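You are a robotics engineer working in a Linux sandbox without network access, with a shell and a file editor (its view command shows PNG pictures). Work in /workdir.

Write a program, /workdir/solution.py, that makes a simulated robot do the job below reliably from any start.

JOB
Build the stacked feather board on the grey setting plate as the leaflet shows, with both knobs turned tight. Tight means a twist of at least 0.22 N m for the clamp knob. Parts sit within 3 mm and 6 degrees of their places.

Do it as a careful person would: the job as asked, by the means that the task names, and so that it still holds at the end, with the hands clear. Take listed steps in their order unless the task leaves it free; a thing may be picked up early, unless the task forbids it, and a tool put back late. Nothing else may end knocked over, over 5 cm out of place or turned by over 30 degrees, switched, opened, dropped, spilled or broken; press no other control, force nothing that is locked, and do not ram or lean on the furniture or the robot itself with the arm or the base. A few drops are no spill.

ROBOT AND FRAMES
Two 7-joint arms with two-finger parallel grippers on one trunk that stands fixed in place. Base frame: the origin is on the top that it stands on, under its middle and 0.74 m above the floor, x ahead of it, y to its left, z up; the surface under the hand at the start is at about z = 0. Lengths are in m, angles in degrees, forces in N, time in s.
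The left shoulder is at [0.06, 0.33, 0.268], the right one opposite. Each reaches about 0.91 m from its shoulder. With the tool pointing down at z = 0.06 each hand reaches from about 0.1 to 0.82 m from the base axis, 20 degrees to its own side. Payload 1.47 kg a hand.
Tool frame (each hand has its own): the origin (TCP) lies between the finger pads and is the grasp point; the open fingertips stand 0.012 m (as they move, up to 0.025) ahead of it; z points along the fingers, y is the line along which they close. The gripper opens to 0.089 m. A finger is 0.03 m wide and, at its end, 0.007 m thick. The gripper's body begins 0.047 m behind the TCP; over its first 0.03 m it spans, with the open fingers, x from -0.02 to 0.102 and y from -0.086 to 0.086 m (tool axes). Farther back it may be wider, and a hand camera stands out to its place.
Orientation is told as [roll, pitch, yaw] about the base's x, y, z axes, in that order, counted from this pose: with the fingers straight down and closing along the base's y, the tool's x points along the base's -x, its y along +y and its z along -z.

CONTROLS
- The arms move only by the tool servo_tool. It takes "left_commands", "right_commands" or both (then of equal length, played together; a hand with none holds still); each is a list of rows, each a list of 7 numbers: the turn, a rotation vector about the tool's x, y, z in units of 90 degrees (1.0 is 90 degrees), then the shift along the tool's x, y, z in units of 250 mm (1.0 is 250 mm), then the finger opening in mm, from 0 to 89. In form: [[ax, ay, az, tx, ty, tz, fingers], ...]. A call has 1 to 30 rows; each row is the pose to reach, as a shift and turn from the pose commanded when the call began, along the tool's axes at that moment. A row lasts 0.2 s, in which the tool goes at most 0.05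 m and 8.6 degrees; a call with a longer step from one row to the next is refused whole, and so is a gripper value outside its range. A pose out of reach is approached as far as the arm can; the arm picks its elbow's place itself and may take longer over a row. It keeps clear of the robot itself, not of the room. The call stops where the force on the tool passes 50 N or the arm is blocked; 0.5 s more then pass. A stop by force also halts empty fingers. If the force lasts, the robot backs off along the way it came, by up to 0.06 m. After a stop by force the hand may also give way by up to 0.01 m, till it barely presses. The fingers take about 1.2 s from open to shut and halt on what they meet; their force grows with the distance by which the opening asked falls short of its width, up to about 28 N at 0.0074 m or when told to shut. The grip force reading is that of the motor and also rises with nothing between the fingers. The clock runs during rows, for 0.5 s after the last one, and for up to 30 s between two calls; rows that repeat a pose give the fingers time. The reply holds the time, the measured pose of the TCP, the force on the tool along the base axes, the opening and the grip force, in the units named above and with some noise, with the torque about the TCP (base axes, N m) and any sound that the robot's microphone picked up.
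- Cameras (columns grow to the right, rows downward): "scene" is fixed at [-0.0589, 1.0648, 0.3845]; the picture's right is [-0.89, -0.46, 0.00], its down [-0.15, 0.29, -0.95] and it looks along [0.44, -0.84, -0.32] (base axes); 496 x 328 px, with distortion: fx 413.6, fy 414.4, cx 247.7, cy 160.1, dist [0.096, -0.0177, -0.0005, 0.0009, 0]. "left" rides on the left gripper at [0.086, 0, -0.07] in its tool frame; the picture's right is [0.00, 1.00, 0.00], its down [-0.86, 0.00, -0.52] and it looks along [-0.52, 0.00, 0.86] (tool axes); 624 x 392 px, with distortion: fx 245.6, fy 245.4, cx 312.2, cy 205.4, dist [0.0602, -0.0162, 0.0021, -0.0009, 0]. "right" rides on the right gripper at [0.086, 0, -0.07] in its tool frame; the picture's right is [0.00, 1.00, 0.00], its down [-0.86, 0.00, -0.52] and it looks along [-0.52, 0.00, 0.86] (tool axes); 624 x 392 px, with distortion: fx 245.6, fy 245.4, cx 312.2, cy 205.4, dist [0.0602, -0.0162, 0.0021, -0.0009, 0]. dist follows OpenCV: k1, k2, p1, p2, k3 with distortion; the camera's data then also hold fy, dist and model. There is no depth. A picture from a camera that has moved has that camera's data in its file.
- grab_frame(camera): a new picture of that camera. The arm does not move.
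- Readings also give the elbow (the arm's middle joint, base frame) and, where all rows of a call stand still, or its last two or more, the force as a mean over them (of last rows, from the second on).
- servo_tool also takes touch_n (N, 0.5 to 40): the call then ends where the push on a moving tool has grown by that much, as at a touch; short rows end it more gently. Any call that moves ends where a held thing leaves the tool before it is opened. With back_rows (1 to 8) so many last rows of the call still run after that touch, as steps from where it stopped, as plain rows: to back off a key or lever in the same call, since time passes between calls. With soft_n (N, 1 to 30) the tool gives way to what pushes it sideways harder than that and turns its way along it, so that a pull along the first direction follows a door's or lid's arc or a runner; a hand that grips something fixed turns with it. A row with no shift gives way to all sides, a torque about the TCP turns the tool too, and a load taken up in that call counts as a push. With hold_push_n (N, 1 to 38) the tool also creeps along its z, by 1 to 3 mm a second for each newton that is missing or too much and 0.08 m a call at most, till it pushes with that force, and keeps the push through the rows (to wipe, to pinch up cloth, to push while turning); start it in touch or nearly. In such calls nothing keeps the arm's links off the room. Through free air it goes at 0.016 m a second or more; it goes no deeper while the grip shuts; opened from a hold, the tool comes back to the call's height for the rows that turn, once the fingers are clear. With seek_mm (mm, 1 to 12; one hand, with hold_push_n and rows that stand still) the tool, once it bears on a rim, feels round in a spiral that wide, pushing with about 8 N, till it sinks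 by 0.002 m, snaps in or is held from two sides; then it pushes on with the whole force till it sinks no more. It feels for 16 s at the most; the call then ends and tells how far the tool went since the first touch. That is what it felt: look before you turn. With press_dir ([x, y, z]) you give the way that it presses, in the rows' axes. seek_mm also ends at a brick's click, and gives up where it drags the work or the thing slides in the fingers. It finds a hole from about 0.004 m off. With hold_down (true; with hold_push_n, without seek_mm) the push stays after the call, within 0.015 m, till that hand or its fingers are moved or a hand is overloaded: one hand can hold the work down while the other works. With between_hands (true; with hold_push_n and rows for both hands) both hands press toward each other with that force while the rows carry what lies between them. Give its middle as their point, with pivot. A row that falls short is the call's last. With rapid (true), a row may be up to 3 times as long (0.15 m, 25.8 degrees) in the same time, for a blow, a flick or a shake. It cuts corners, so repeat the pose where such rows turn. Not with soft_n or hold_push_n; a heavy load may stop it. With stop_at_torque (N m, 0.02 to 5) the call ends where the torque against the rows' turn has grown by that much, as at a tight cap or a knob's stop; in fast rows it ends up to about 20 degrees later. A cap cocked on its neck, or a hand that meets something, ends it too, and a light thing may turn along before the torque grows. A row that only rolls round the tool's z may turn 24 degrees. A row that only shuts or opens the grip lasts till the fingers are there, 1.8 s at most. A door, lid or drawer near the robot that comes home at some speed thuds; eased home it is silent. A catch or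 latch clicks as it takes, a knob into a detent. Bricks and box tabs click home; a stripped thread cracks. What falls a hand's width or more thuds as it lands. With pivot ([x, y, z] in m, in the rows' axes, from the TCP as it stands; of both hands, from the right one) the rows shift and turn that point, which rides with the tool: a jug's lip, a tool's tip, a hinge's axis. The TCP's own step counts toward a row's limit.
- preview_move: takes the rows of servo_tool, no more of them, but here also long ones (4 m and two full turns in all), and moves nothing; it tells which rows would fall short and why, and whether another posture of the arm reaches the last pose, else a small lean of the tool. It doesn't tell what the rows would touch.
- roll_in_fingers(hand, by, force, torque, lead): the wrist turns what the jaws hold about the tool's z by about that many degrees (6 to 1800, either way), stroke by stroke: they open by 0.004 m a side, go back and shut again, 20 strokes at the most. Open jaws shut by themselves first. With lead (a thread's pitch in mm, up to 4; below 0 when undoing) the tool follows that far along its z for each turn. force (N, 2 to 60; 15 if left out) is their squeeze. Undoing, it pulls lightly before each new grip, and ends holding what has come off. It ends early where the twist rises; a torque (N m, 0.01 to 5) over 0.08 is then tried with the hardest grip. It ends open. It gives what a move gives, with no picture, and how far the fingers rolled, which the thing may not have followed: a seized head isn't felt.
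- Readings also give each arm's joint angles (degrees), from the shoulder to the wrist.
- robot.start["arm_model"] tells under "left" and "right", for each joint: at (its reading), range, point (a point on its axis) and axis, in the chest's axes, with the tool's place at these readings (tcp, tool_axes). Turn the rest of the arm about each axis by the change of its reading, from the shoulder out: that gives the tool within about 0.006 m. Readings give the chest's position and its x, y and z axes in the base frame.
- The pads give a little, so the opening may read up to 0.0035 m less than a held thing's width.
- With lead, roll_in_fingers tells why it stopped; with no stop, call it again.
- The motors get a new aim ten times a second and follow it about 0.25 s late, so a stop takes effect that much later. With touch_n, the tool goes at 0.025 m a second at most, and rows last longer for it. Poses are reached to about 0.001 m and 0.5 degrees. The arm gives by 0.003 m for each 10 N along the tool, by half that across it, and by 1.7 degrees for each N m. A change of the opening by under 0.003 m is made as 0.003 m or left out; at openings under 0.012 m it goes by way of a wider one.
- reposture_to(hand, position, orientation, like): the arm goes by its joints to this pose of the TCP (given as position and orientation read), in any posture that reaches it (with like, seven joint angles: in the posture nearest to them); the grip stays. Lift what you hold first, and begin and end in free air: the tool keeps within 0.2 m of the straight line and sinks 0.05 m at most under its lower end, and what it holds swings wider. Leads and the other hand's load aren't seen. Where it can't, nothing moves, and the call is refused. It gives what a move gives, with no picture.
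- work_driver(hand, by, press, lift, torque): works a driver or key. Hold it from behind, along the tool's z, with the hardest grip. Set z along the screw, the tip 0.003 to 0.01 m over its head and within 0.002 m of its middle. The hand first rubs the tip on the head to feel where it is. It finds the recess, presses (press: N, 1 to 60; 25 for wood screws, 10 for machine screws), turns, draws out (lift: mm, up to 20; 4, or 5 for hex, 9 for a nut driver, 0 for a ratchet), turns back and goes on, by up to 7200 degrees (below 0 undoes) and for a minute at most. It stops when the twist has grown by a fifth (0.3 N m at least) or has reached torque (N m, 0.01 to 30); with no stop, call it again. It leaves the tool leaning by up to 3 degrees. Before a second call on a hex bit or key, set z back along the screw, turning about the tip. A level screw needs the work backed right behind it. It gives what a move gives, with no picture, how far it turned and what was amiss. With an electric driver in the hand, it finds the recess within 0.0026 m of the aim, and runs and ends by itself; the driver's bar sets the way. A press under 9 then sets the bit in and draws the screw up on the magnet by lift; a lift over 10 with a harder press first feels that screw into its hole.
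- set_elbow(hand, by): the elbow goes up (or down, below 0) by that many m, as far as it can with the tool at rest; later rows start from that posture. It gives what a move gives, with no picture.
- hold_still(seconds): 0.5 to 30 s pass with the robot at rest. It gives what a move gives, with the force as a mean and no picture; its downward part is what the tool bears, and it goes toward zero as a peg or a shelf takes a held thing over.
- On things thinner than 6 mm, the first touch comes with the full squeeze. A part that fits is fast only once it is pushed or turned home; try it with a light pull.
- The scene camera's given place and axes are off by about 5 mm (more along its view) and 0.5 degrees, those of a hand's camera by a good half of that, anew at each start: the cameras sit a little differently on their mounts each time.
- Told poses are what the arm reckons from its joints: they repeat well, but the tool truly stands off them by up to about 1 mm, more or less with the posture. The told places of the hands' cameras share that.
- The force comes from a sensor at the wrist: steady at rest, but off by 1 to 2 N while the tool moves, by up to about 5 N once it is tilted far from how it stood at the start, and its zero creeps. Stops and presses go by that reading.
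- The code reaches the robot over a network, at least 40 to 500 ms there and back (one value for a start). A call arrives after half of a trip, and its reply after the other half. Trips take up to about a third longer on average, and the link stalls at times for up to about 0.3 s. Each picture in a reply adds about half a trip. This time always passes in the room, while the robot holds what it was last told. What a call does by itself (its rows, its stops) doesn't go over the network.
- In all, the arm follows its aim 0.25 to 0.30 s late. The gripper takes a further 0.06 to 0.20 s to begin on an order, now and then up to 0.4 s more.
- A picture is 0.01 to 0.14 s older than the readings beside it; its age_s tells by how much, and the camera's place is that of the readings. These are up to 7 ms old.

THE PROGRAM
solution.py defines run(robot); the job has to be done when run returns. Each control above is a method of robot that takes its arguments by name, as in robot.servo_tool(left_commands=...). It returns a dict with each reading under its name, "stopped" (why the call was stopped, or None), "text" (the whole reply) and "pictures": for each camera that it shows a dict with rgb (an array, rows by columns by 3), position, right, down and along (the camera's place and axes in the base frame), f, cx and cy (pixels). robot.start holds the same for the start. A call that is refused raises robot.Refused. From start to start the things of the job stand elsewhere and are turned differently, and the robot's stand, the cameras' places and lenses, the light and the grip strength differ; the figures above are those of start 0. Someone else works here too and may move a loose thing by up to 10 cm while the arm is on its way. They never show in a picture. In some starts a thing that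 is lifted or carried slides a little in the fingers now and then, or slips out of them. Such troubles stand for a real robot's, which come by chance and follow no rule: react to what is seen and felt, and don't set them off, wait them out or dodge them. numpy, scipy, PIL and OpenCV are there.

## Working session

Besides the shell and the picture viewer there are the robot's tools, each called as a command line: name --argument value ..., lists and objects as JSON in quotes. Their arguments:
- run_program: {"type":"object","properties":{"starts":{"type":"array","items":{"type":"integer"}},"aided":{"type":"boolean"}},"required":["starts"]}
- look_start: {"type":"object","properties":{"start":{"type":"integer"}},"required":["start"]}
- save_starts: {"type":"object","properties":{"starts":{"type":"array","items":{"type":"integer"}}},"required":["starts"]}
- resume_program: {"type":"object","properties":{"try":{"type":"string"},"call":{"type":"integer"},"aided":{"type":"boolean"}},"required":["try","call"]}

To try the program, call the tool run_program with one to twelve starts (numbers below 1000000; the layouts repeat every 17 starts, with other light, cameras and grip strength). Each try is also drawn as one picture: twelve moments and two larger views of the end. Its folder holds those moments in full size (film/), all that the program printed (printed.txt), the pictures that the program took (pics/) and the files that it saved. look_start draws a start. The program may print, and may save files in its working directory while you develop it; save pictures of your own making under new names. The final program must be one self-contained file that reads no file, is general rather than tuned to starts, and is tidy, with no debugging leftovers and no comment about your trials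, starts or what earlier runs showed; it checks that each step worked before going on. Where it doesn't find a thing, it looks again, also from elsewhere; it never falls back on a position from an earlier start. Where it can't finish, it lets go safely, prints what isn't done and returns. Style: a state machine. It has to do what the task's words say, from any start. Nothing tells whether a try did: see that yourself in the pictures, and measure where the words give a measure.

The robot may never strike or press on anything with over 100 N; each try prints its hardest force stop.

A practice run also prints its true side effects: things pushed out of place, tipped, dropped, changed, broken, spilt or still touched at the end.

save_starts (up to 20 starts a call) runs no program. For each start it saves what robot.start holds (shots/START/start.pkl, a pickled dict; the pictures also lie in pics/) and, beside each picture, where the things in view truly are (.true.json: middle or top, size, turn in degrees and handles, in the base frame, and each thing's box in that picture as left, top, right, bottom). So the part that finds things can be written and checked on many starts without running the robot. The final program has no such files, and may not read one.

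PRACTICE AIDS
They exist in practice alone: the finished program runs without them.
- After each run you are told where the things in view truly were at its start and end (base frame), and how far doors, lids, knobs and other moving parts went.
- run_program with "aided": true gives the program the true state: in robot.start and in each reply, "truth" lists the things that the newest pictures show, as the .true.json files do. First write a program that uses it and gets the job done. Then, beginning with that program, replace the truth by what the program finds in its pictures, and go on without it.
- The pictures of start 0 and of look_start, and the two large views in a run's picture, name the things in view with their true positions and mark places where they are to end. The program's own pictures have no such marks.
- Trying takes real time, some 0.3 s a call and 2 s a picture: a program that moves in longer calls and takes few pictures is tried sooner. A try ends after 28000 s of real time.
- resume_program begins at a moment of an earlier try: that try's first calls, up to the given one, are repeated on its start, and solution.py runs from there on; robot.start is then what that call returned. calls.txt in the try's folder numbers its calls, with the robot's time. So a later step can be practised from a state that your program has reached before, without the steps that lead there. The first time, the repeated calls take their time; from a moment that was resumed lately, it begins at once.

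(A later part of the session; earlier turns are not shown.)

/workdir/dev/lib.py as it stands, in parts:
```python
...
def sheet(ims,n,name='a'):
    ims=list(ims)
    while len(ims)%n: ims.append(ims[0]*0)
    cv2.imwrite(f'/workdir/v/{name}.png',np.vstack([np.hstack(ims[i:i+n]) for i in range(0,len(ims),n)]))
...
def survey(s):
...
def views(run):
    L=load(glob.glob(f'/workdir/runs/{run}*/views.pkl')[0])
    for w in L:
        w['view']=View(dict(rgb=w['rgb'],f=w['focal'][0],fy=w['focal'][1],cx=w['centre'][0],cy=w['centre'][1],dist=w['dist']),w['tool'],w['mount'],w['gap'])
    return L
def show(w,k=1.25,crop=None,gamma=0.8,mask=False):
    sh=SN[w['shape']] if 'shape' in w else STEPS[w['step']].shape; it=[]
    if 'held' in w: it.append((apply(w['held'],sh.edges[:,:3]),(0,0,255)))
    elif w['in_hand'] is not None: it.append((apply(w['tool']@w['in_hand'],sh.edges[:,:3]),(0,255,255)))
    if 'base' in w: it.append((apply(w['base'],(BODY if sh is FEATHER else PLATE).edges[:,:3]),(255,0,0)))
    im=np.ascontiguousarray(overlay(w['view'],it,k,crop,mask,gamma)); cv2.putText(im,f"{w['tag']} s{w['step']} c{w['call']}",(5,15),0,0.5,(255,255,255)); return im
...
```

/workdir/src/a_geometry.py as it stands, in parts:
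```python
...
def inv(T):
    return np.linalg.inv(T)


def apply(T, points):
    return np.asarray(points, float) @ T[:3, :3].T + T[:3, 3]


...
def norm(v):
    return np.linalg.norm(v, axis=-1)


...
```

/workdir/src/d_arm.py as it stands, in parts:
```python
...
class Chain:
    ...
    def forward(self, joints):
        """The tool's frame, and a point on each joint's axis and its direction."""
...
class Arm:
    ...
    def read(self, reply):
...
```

```bash
cd /workdir; ./lg 030 "lying|fallen \[|^\[|^   see" | head -120
```

```text
== /workdir/runs/030_start2
 lies [382.23 210.22 8.11] [-0.95 0.31 -0. ] [([0.385, 0.21, 0.008], 90)]
 lies [527.28 264.33 5.57] [0.87 -0.5 0. ] [([0.528, 0.266, 0.006], 90)]
 lies [601.87 -46.89 8.11] [-0.95 0.31 -0. ] [([0.601, -0.048, 0.008], 90)]
 None fallen feather [371. 218.] left [25. -48. -4. 178. -56. 19. 69.] gap 15 lean 40 62 
 gap 16.0 [-0.04 0.12 -0.39]
 refused left [25. -48. -4. 178. -56. 19. 69.] [-40. 13. -1. 126. 58. 81. -51.]
 set down [-0.25 -0.07 -0.11] False
set_down: the feather does not stand where it was put
 lies [481.56 435.59 5.57] [0.87 -0.5 -0. ] [([0.482, 0.436, 0.006], 90)]
 None fallen feather [615. -41.] left [25. 44. -1. 65. 29. 76. -106.] gap 37 lean 28 62 
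 gap 16.0 [-0.05 -0.16 0.29]
 set down [-0.23 -0.16 0.09] False
set_down: the feather does not stand where it was put
 lies [488.22 212.85 8.11] [-0.95 0.31 -0. ] [([0.488, 0.215, 0.008], 90)]
 None fallen feather [468. 439.] left [-23. -8. -3. 140. 38. 46. 80.] gap 27 lean 28 62 
 gap 16.0 [0.08 -0.09 0.29]
 set down [-0.29 -0.36 -0.41] False
set_down: the feather does not stand where it was put
 lies [482.23 395.55 7.99] [-0. -0. 1.] [([0.481, 0.397, 0.008], 180)]
 None fallen feather [484. 200.] left [26. 15. 1. 108. -21. 78. 142.] gap 17 lean 28 62 
 gap 16.0 [0.23 0.41 -0.11]
 refused left [27. 15. 0. 108. -20. 78. 142.] [43. -1. 1. 144. -77. 64. -132.]
 set down [-0.13 0.54 -0.21] False
set_down: the feather does not stand where it was put
 lies [490.95 212.91 8.11] [-0.95 0.31 0. ] [([0.491, 0.215, 0.008], 90)]
 None fallen feather [493. 391.] left [-10. -6. 0. 134. 0. 52. -36.] gap 25 lean 0 62 
 gap 8.0 [-0.14 0.37 -0.36]
 set down [0.05 0.21 0.07] False
set_down: the feather does not stand where it was put
 lies [468.39 393.67 7.99] [0. -0. 1.] [([0.468, 0.396, 0.008], 180)]
 None fallen feather [487. 200.] left [-6. -3. -2. 141. 65. 56. -127.] gap 14 lean 50 62 
 gap 16.0 [0.08 -0.3 0.25]
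 set down [0.37 0.07 0.09] False
 None fallen feather [474. 383.] left [-27. -5. -2. 138. 48. 59. 58.] gap 15 lean 40 62 
 gap 8.0 [0.23 -0.15 -0.21]
 set down [0.01 0.26 0.57] True
set_down: the feather does not stand where it was put
 lies [442.07 426.04 8.11] [-0.95 0.31 -0. ] [([0.44, 0.426, 0.008], 90)]
 None fallen feather [455. 420.] left [-70. -35. 55. 150. 46. 45. 139.] gap 14 lean 15 62 
 gap 16.0 [-0.14 -0.23 -0.42]
 set down [0.38 -0.03 -0.11] False
set_down: the feather does not stand where it was put
 lies [496.93 415.68 8.11] [-0.95 0.31 -0. ] [([0.499, 0.417, 0.008], 90)]
 None fallen feather [483. 418.] left [-48. 14. 38. 111. -5. 72. -161.] gap 18 lean 15 62 
 gap 16.0 [0.31 0.31 0.48]
 refused left [-46. 14. 36. 111. -4. 72. -162.] [-36. 28. -0. 102. 43. 98. 126.]
 set down [-0.15 0.06 -0.31] False
set_down: the feather does not stand where it was put
 lies [493.72 409.38 8.11] [-0.95 0.31 -0. ] [([0.496, 0.41, 0.008], 90)]
 None fallen feather [483. 418.] left [-10. 1. 0. 125. 0. 53. 166.] gap 17 lean 0 62 
 gap 16.0 [0.01 -0.25 -0.29]
 set down [0.27 -0.41 0.19] False
set_down: the feather does not stand where it was put
 lies [500.17 367.82 5.57] [0.87 -0.5 -0. ] [([0.501, 0.368, 0.006], 90)]
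 None fallen feather [490. 357.] left [-9. -10. 24. 150. 104. -14. -80.] gap 25 lean 40 62 
 gap 16.0 [0.08 0.1 0.11]
 refused left [-6. -10. 21. 150. 102. -15. -78.] [1. -27. 0. 136. 0. 71. 75.]
 refused left [107. -23. -87. 108. 156. -75. -78.] [-37. 30. -0. 99. 38. 102. 123.]
carry: the left hand was stopped (stopped in row 7 (left hand): the force on the tool passed its limit at 70 N (the readings are from after 
 refused left [62. -42. -31. 98. 122. -46. -61.] [-9. -10. 24. 150. 104. -14. -80.]
 set down [0.18 -0.2 17.01] True
set_down: the feather does not stand where it was put
 lies [490.38 367.73 5.57] [0.87 -0.5 -0. ] [([0.481, 0.366, 0.006], 90)]
 None fallen feather [501. 377.] left [-5. -6. 0. 134. 0. 52. 3.] gap 14 lean 0 62 
take: the fingers met something beside the feather
 lies [492.48 261.28 5.57] [0.87 -0.5 0. ] [([0.493, 0.263, 0.006], 90)]
 None fallen feather [501. 250.] left [27. 13. 1. 114. -35. 78. -44.] gap 7 lean 40 62 
 gap 16.0 [-0.4 -0.22 -0.49]
 set down [0.03 -0.48 -0.51] False
set_down: the feather does not stand where it was put
 lies [491.43 403.01 5.57] [0.87 -0.5 0. ] [([0.491, 0.402, 0.006], 90)]
 None fallen feather [493. 417.] left [-11. 0. 0. 127. 0. 53. 40.] gap 15 lean 0 62 
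take: the fingers met something beside the feather
 lies [491.28 402.75 5.57] [0.87 -0.5 -0. ] [([0.491, 0.402, 0.006], 90)]
 None fallen feather [492. 417.] left [-8. -4. 0. 132. 0. 52. -137.] gap 36 lean 0 62 
take: the fingers met something beside the feather
 lies [491.78 403.2 5.57] [0.87 -0.5 -0. ] [([0.491, 0.402, 0.006], 90)]
 None fallen feather [493. 417.] left [-5. -13. 3. 147. -39. 33. 80.] gap 33 lean 28 62 
 gap 16.0 [-0.4 -0.17 0.19]
 set down [0.03 0.21 0.19] False
set_down: the feather does not stand where it was put
 lies [465.36 408.77 5.57] [0.87 -0.5 -0. ] [([0.464, 0.409, 0.006], 90)]
 None fallen feather [477. 417.] left [-22. -4. 2. 131. -162. -27. 149.] gap 20 lean 28 62 
 gap 16.0 [0.14 -0.12 0.09]
 refused left [-33. -4. 13. 132. -159. -27. 146.] [-43. 7. -1. 133. 60. 78. -51.]
out of reach, approached as far as the arm can: row 1 (row 1: joint 1, 6 at its end (1 is at the shoulder); short by 0.008 m and 3.0 degrees
carry: the left hand fell short
 set down [0.04 -0.12 2.19] True
set_down: the feather does not stand where it was put
 lies [464.94 408.73 5.57] [0.87 -0.5 -0. ] [([0.464, 0.409, 0.006], 90)]
 None fallen feather [477. 417.] left [-11. -10. 0. 137. 0. 52. -9.] gap 29 lean 0 62 
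 gap 16.0 [0.47 -0.08 0.01]
 set down [-0.05 -0.2 0.09] False
set_down: the feather does not stand where it was put
 lies [479.85 365.4 5.57] [0.87 -0.5 -0. ] [([0.481, 0.366, 0.006], 90)]
 None fallen feather [468. 357.] left [-3. -16. -2. 149. 0. 32. -3.] gap 39 lean 15 62 
 gap 16.0 [0.12 0.23 0.28]
 set down [0.14 0.77 0.29] False
set_down: the feather does not stand where it was put
 lies [468.24 419.08 5.57] [0.87 -0.5 -0. ] [([0.465, 0.4, 0.008], 180), ([0.467, 0.42, 0.006], 90)]
 None fallen feather [480. 427.] left [30. 9. -43. 117. 3. 71. 165.] gap 35 lean 15 62 
take: the fingers met something beside the feather
 lies [468.45 418.89 5.57] [0.87 -0.5 -0. ] [([0.465, 0.4, 0.008], 180), ([0.467, 0.42, 0.006], 90)]
 None fallen feather [481. 427.] left [-12. -3. 0. 130. 0. 53. 167.] gap 29 lean 0 62 
take: the fingers met something beside the feather
 lies [468.51 418.93 5.57] [0.87 -0.5 -0. ] [([0.465, 0.4, 0.008], 180), ([0.467, 0.42, 0.006], 90)]
 None fallen feather [480. 427.] left [-13. -9. 0. 136. 0. 52. -13.] gap 32 lean 0 62 
take: the fingers met something beside the feather
 lies [468.46 418.94 5.57] [0.87 -0.5 0. ] [([0.465, 0.4, 0.008], 180), ([0.467, 0.42, 0.006], 90)]
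 None fallen feather [480. 427.] left [-5. -10. -7. 142. 4. 33. -16.] gap 31 lean 15 62 
take: the fingers met something beside the feather
 lies [468.41 418.94 5.57] [0.87 -0.5 0. ] [([0.466, 0.4, 0.008], 180), ([0.467, 0.42, 0.006], 90)]
 None fallen feather [480. 427.] left [-13. -9. 0. 136. 0. 52. 167.] gap 10 lean 0 62 
take: the fingers met something beside the feather
 lies [468.48 418.95 5.57] [0.87 -0.5 -0. ] [([0.467, 0.4, 0.008], 180), ([0.467, 0.42, 0.006], 90)]
 None fallen feather [480. 427.] left [-5. -10. -7. 142. 4. 33. 163.] gap 17 lean 15 62 
take: the fingers met something beside the feather
 lies [468.25 419.03 5.57] [0.87 -0.5 -0. ] [([0.467, 0.399, 0.008], 180), ([0.467, 0.42, 0.006], 90)]
 None fallen feather [480. 427.] left [-12. 1. 0. 124. -3. 70. -11.] gap 11 lean 15 62 
```

```bash
cd /workdir; cat > dev/x5.py <<'E'
exec(open('/workdir/dev/lib.py').read())
L=views('030')
ims=[]
k=0
for i,w in enumerate(L):
    if w['tag']=='landing':
        T=w['tool']; 
        t=[t for t in w['truth'] if t['name']=='feather' and norm(np.array(t['centre'])-T[:3,3])<0.05]
        d=L[i+1]
        t2=[t for t in d['truth'] if t['name']=='feather' and norm(np.array(t['centre'])-T[:3,3])<0.08]
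        P=T@w['in_hand']
        print(k,w['call'],'tool z',T[:3,2].round(2),'y',T[:3,1].round(2),'tcp',(T[:3,3]*1e3).round(),'held up',P[:3,2].round(2),'truth',[(np.round(apply(inv(T),x['centre'])*1e3).tolist(),x.get('tilt'),x['centre'][2]) for x in t],'->',[(np.round((np.array(x['centre'])-T[:3,3])*1e3).tolist(),x.get('tilt')) for x in t2])
        if k<12: ims.append(show(w,1.6,crop=(180,120,440,330)))
        k+=1
sheet(ims,4)
print(L[0]['truth'][0])
E
OMP_NUM_THREADS=1 python dev/x5.py | cut -c1-260
```

```text
0 334 tool z [ 0.33 -0.82 -0.47] y [ 0.18 -0.43  0.88] tcp [478. 436.  41.] held up [ 0.18 -0.43  0.88] truth [([4.0, 0.0, 32.0], 28, 0.026)] -> [([4.0, 0.0, -35.0], 90)]
1 372 tool z [ 0.68  0.57 -0.47] y [0.36 0.3  0.88] tcp [466. 196.  41.] held up [0.36 0.3  0.88] truth [([5.0, 0.0, 28.0], 28, 0.028)] -> [([22.0, 19.0, -33.0], 90)]
2 408 tool z [ 0.04 -0.88 -0.47] y [ 0.02 -0.47  0.88] tcp [470. 438.  41.] held up [ 0.02 -0.47  0.88] truth [([-3.0, -0.0, 29.0], 29, 0.027)] -> [([11.0, -40.0, -33.0], 180)]
3 450 tool z [ 0.68  0.56 -0.47] y [0.36 0.3  0.88] tcp [466. 196.  41.] held up [0.36 0.3  0.88] truth [([5.0, -0.0, 29.0], 28, 0.027)] -> [([25.0, 19.0, -33.0], 90)]
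4 486 tool z [ 0.   -0.88 -0.47] y [-0.87 -0.24  0.44] tcp [468. 441.  30.] held up [ 0.   -0.88 -0.47] truth [([12.0, 2.0, 18.0], 118, 0.032)] -> [([0.0, -45.0, -22.0], 180)]
5 523 tool z [ 0.82  0.33 -0.47] y [-0.44 -0.18 -0.88] tcp [448. 197.  41.] held up [0.44 0.18 0.88] truth [([-2.0, -0.0, 32.0], 28, 0.026)] -> [([20.0, 12.0, -33.0], 0)]
6 544 tool z [ 0.    0.88 -0.47] y [ 1. -0. -0.] tcp [481. 400.  42.] held up [0.   0.98 0.2 ] truth [([2.0, -2.0, 28.0], 79, 0.03)] -> [([-41.0, 26.0, -34.0], 90)]
7 580 tool z [ 0.4  -0.79 -0.47] y [ 0.21 -0.42  0.88] tcp [485. 441.  41.] held up [ 0.21 -0.42  0.88] truth [([-1.0, 0.0, 21.0], 28, 0.031)] -> [([14.0, -24.0, -33.0], 90)]
8 622 tool z [-0.05 -0.88 -0.47] y [ 0.03  0.47 -0.88] tcp [494. 436.  41.] held up [-0.03 -0.47  0.88] truth [([0.0, -0.0, 23.0], 28, 0.03)] -> [([2.0, -26.0, -33.0], 90)]
9 658 tool z [ 0.19 -0.86 -0.47] y [-0.1   0.46 -0.88] tcp [505. 435.  41.] held up [ 0.1  -0.46  0.88] truth [([14.0, -0.0, 18.0], 28, 0.033)] -> [([-4.0, -67.0, -35.0], 90)]
10 718 tool z [ 0.63  0.14 -0.77] y [ 0.21 -0.98 -0.  ] tcp [479. 363.  48.] held up [-0.21  0.98  0.  ] truth [([-6.0, -0.0, 20.0], 90, 0.029)] -> [([1.0, 3.0, -39.0], 90)]
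11 778 tool z [ 0.3  -0.83 -0.47] y [ 0.16 -0.44  0.88] tcp [465. 434.  40.] held up [ 0.16 -0.44  0.88] truth [([0.0, -0.0, 37.0], 28, 0.023)] -> [([26.0, -32.0, -34.0], 90), ([16.0, -68.0, -34.0], 90)]
12 865 tool z [ 0.42 -0.78 -0.47] y [ 0.22 -0.41  0.88] tcp [458. 439.  41.] held up [ 0.22 -0.41  0.88] truth [([0.0, -0.0, 28.0], 29, 0.028)] -> [([7.0, -30.0, -35.0], 90)]
13 912 tool z [ 0.47  0.02 -0.88] y [ 0.04 -1.   -0.  ] tcp [451. 408.  33.] held up [ 0.04 -1.   -0.  ] truth [([-1.0, -0.0, 29.0], 90, 0.007)] -> [([13.0, 1.0, -27.0], 90), ([30.0, -42.0, -27.0], 90)]
14 947 tool z [ 0.   -0.88 -0.47] y [ 0.   -0.47  0.88] tcp [452. 436.  41.] held up [ 0.   -0.47  0.88] truth [([15.0, -0.0, 23.0], 28, 0.03)] -> [([13.0, -34.0, -33.0], 180)]
15 983 tool z [-0.23 -0.85 -0.47] y [ 0.12  0.45 -0.88] tcp [476. 440.  41.] held up [-0.12 -0.45  0.88] truth [([4.0, -0.0, 26.0], 28, 0.029)] -> [([-11.0, -40.0, -33.0], 180), ([-9.0, -20.0, -35.0], 90)]
16 1244 tool z [ 0.42  0.78 -0.47] y [-0.22 -0.42 -0.88] tcp [511. 399.  42.] held up [0.22 0.42 0.88] truth [([-27.0, 1.0, 16.0], 28, 0.034)] -> [([-41.0, -8.0, -34.0], 180), ([-17.0, 28.0, -36.0], 90)]
17 1311 tool z [ 0.03 -0.88 -0.47] y [-0.02  0.47 -0.88] tcp [470. 437.  41.] held up [ 0.02 -0.47  0.88] truth [([3.0, -0.0, 31.0], 28, 0.027)] -> [([1.0, -48.0, -33.0], 180), ([4.0, -26.0, -35.0], 90)]
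18 1474 tool z [-0.03 -0.88 -0.47] y [ 0.01  0.47 -0.88] tcp [499. 434.  41.] held up [-0.01 -0.47  0.88] truth [([31.0, 0.0, 14.0], 28, 0.034)] -> [([-37.0, -49.0, -33.0], 180), ([-29.0, -21.0, -35.0], 90)]
19 1585 tool z [-0.22 -0.85 -0.47] y [ 0.12  0.45 -0.88] tcp [443. 500.  41.] held up [-0.12 -0.45  0.88] truth [([-28.0, 0.0, 17.0], 28, 0.033)] -> [([38.0, -27.0, -35.0], 90)]
20 1621 tool z [-0.   -0.88 -0.47] y [ 0.   -0.47  0.88] tcp [452. 496.  43.] held up [ 0.   -0.47  0.88] truth [([15.0, -0.0, 21.0], 28, 0.033)] -> [([22.0, -39.0, -37.0], 90)]
21 1693 tool z [ 0.15 -0.87 -0.47] y [ 0.08 -0.46  0.89] tcp [484. 494.  70.] held up [ 0.08 -0.46  0.89] truth [([4.0, -0.0, 29.0], 29, 0.056)] -> []
22 1729 tool z [-0.23 -0.85 -0.47] y [-0.12 -0.45  0.88] tcp [443. 500.  55.] held up [-0.12 -0.45  0.88] truth [([29.0, -0.0, 16.0], 28, 0.047)] -> [([27.0, -31.0, -47.0], 0)]
{'name': 'mitre bar', 'centre': [0.35, 0.37, 0.053], 'size': [0.19, 0.019, 0.089], 'yaw': -90.0, 'tilt': 0, 'foot_top_z': [0.008, 0.097]}
```

View /workdir/v/a.png

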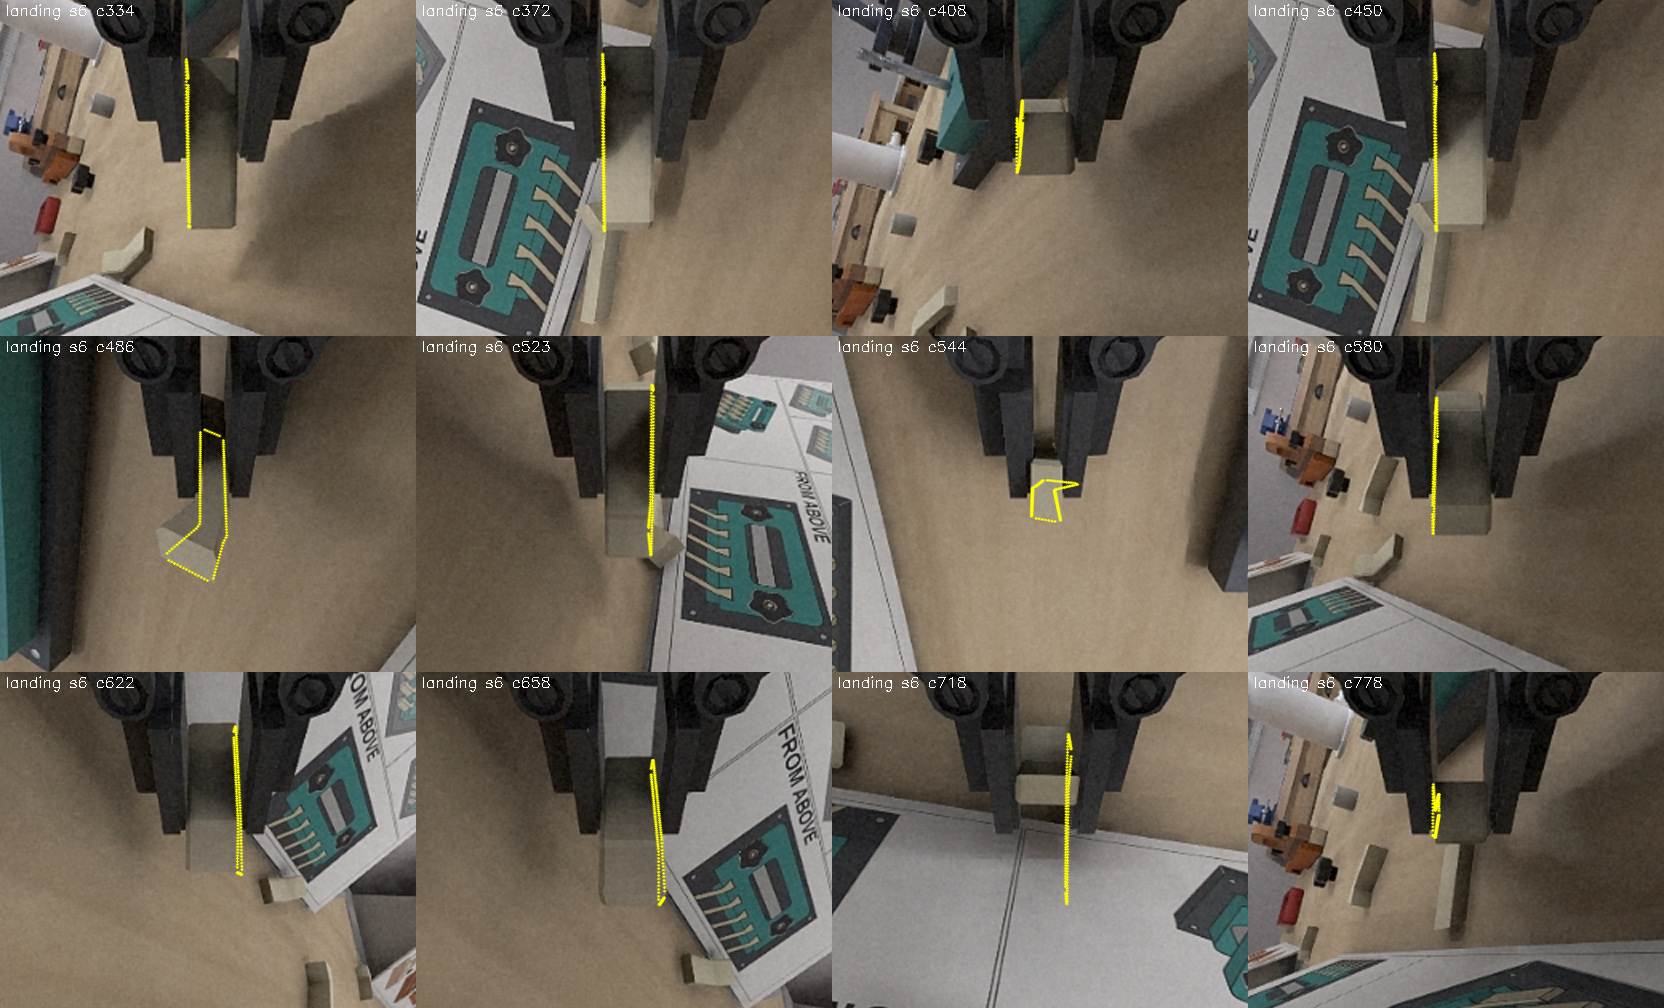

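```bash
cd /workdir; grep -h -i -E "refus|reposture" runs/02[5-9]*/log.txt | sed 's/[-0-9.]\+/#/g' | cut -c1-260 | sort | uniq -c | sort -rn | head; grep -h -i "refus" runs/030*/calls.txt | cut -c1-300 | head -5; ./fl 027_start8; ./fl 026_start2; ./fl 027_start6; ./fl 027_start13; cat dev/testplan.py; cat dev/ed.py
```

```text
== 027_start8
  1x take: the body has been moved
  1x line_up: the feather has slid in the fingers
  1x carry: the left arm was stopped (the held thing left the tool
  37x approach: the feather is not where it was
  1x Not done: feather, feather, knob, knob
== 026_start2
  2x line_up: the feather has slid in the fingers
  1x set_down: the left hand was stopped (the held thing left the tool
  1x approach: the feather is not where it was
  2x carry: the left arm was stopped (the held thing left the tool
  1x lower: the feather stops short of its seat
  1x No feather is to be found.
  1x Not done: feather, feather, feather, knob, knob
== 027_start6
  1x line_up: the feather has slid in the fingers
  37x carry: the right arm cannot go there (it found no way there; nothing moved)
  1x take: the right hand was stopped (the held thing left the tool
  1x recover: the right hand was stopped (the held thing left the tool
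  1x Not done: feather, feather, feather, feather, spacer, spacer, body, feather, feather, feather, feather, feather, knob, knob
== 027_start13
  1x carry: the left arm cannot go there (it found no way there; nothing moved)
  38x carry: the right arm cannot go there (it found no way there; nothing moved)
  1x take: the feather has been moved
  1x Not done: feather, feather, feather, feather, spacer, spacer, body, feather, feather, feather, feather, feather, knob, knob
# dry run of the planning over the 17 layouts
from lib import *
from multiprocessing import Pool
def debug_state(*a): pass
def one(s):
    t0=time.time(); d,arms,truth=survey(s); b=load(f'bench{s}.pkl'); out=[]
    class R(Fake): Refused=KeyError
    j=Job(R(d['start'])); j.plate=b['plate']; j.bench=B=Bench.__new__(Bench)
    B.plate=Part(PLATE,j.plate); B.cells=grid((0,-0.9),(0.85,1.1),0,LEAFLET.grain); B.bare=b['bare']; B.fixtures=b['fixtures']; B.loose=[Part(SN[n],T) for n,T in b['loose']]; B.built=[]
    j.crew=[a for a in j.arms if norm(a.chain.base-j.plate[:2,3])<0.7]; line=''; worst=0
    for _ in range(40):
        t1=time.time()
        try: st=j.choose()
        except Fault as e: out.append(f'   {e} {[h.round(3) for h in j.hints]}'); break
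        worst=max(worst,time.time()-t1)
        if st==j.finish: break
        if st!=j.approach: out.append(f'   {st.__name__}'); break
        p=j.plan; j.parked={a for a in j.arms if a is not p.arm}
        line+=(p.arm.hand[0] if p.step else p.arm.hand[0].upper())+'!'*int(p.pick.strained)+"'"*int(p.place.strained)
        if not p.step: out.append(f'   shift {p.part.shape.name} {p.part.pose[:2,3]} -> {p.target[:2,3]} lean {tilt_of(p.hold.frame):.0f} gap {p.pick.gap*1000:.0f}')
        p.part.pose=p.target
        if p.step: j.build_in(p.step,p.part)
    return s,line,out,time.time()-t0,worst,j.plate[1,3]
if __name__=='__main__':
    with Pool(2) as p:
        for s,line,out,t,w,y in p.imap(one,[int(a) for a in sys.argv[1:] if a!='-v'] or range(17)):
            print(s,'y%.2f'%y,line,round(t),round(w)); [print(o) for o in out if '-v' in sys.argv or 'shift' not in o]
def edit(name, *pairs):
    p='/workdir/src/'+name; s=open(p).read()
    for a,b in zip(pairs[::2],pairs[1::2]):
        if isinstance(a,tuple):
            assert s.count(a[0])==1,(name,a[0],s.count(a[0])); i=s.index(a[0]); j=s.index(a[1],i) if a[1] else len(s); s=s[:i]+b+s[j:]
        else:
            assert s.count(a)==1,(name,a,s.count(a)); s=s.replace(a,b)
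    open(p,'w').write(s)
```

```bash
cd /workdir; cat > dev/x6.py <<'E'
exec(open('/workdir/dev/lib.py').read())
import re
d,arms,_=survey(2); c=arms['left'].chain
print(c.limits.T)
for l in open('/workdir/runs/030_start2/log.txt'):
    if 'refused' in l:
        a,b=[np.array([float(x) for x in m.split()]) for m in re.findall(r'\[([^\]]*)\]',l)]
        P=np.array([c.forward(j)[0][:3,3] for j in np.linspace(a,b,30)]); S=np.linspace(P[0],P[-1],30)
        print(a,b,'sink %.3f dev %.3f'%(min(P[0,2],P[-1,2])-P[:,2].min(),norm(P-S).max()))
E
OMP_NUM_THREADS=1 python dev/x6.py; sed -n 1,3p runs/030_start2/calls.txt | cut -c1-300; grep -n -i -m3 "reposture" runs/030_start2/calls.txt | cut -c1-400
```

```text
[[-175. -116. -175.   -3. -175.  -95. -175.]
 [ 175.  118.  175.  181.  175.  178.  175.]]
[ 25. -48.  -4. 178. -56.  19.  69.] [-40.  13.  -1. 126.  58.  81. -51.] sink 0.045 dev 0.087
[ 27.  15.   0. 108. -20.  78. 142.] [  43.   -1.    1.  144.  -77.   64. -132.] sink 0.000 dev 0.026
[ -46.   14.   36.  111.   -4.   72. -162.] [-36.  28.  -0. 102.  43.  98. 126.] sink 0.014 dev 0.028
[ -6. -10.  21. 150. 102. -15. -78.] [  1. -27.   0. 136.   0.  71.  75.] sink 0.000 dev 0.148
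[107. -23. -87. 108. 156. -75. -78.] [-37.  30.  -0.  99.  38. 102. 123.] sink 0.000 dev 0.376
[ 62. -42. -31.  98. 122. -46. -61.] [ -9. -10.  24. 150. 104. -14. -80.] sink 0.000 dev 0.118
[ -33.   -4.   13.  132. -159.  -27.  146.] [-43.   7.  -1. 133.  60.  78. -51.] sink 0.065 dev 0.215
[-12. -16.  -3. 153.  32.  20. -53.] [-39.  23.  -0. 110.  45.  94. 126.] sink 0.032 dev 0.033
[ -52.   12.   36.  113.   -5.   72. -168.] [-40.  39.   0.  83.  33. 111. 121.] sink 0.006 dev 0.013
[-19.  -7.   2. 137. -31.  61. 121.] [-45.  26.  -0. 105.  47.  94. -52.] sink 0.035 dev 0.065
1 2.4 s reposture_to
2 4.9 s reposture_to
3 11.8 s reposture_to
1:1 2.4 s reposture_to
2:2 4.9 s reposture_to
3:3 11.8 s reposture_to
```

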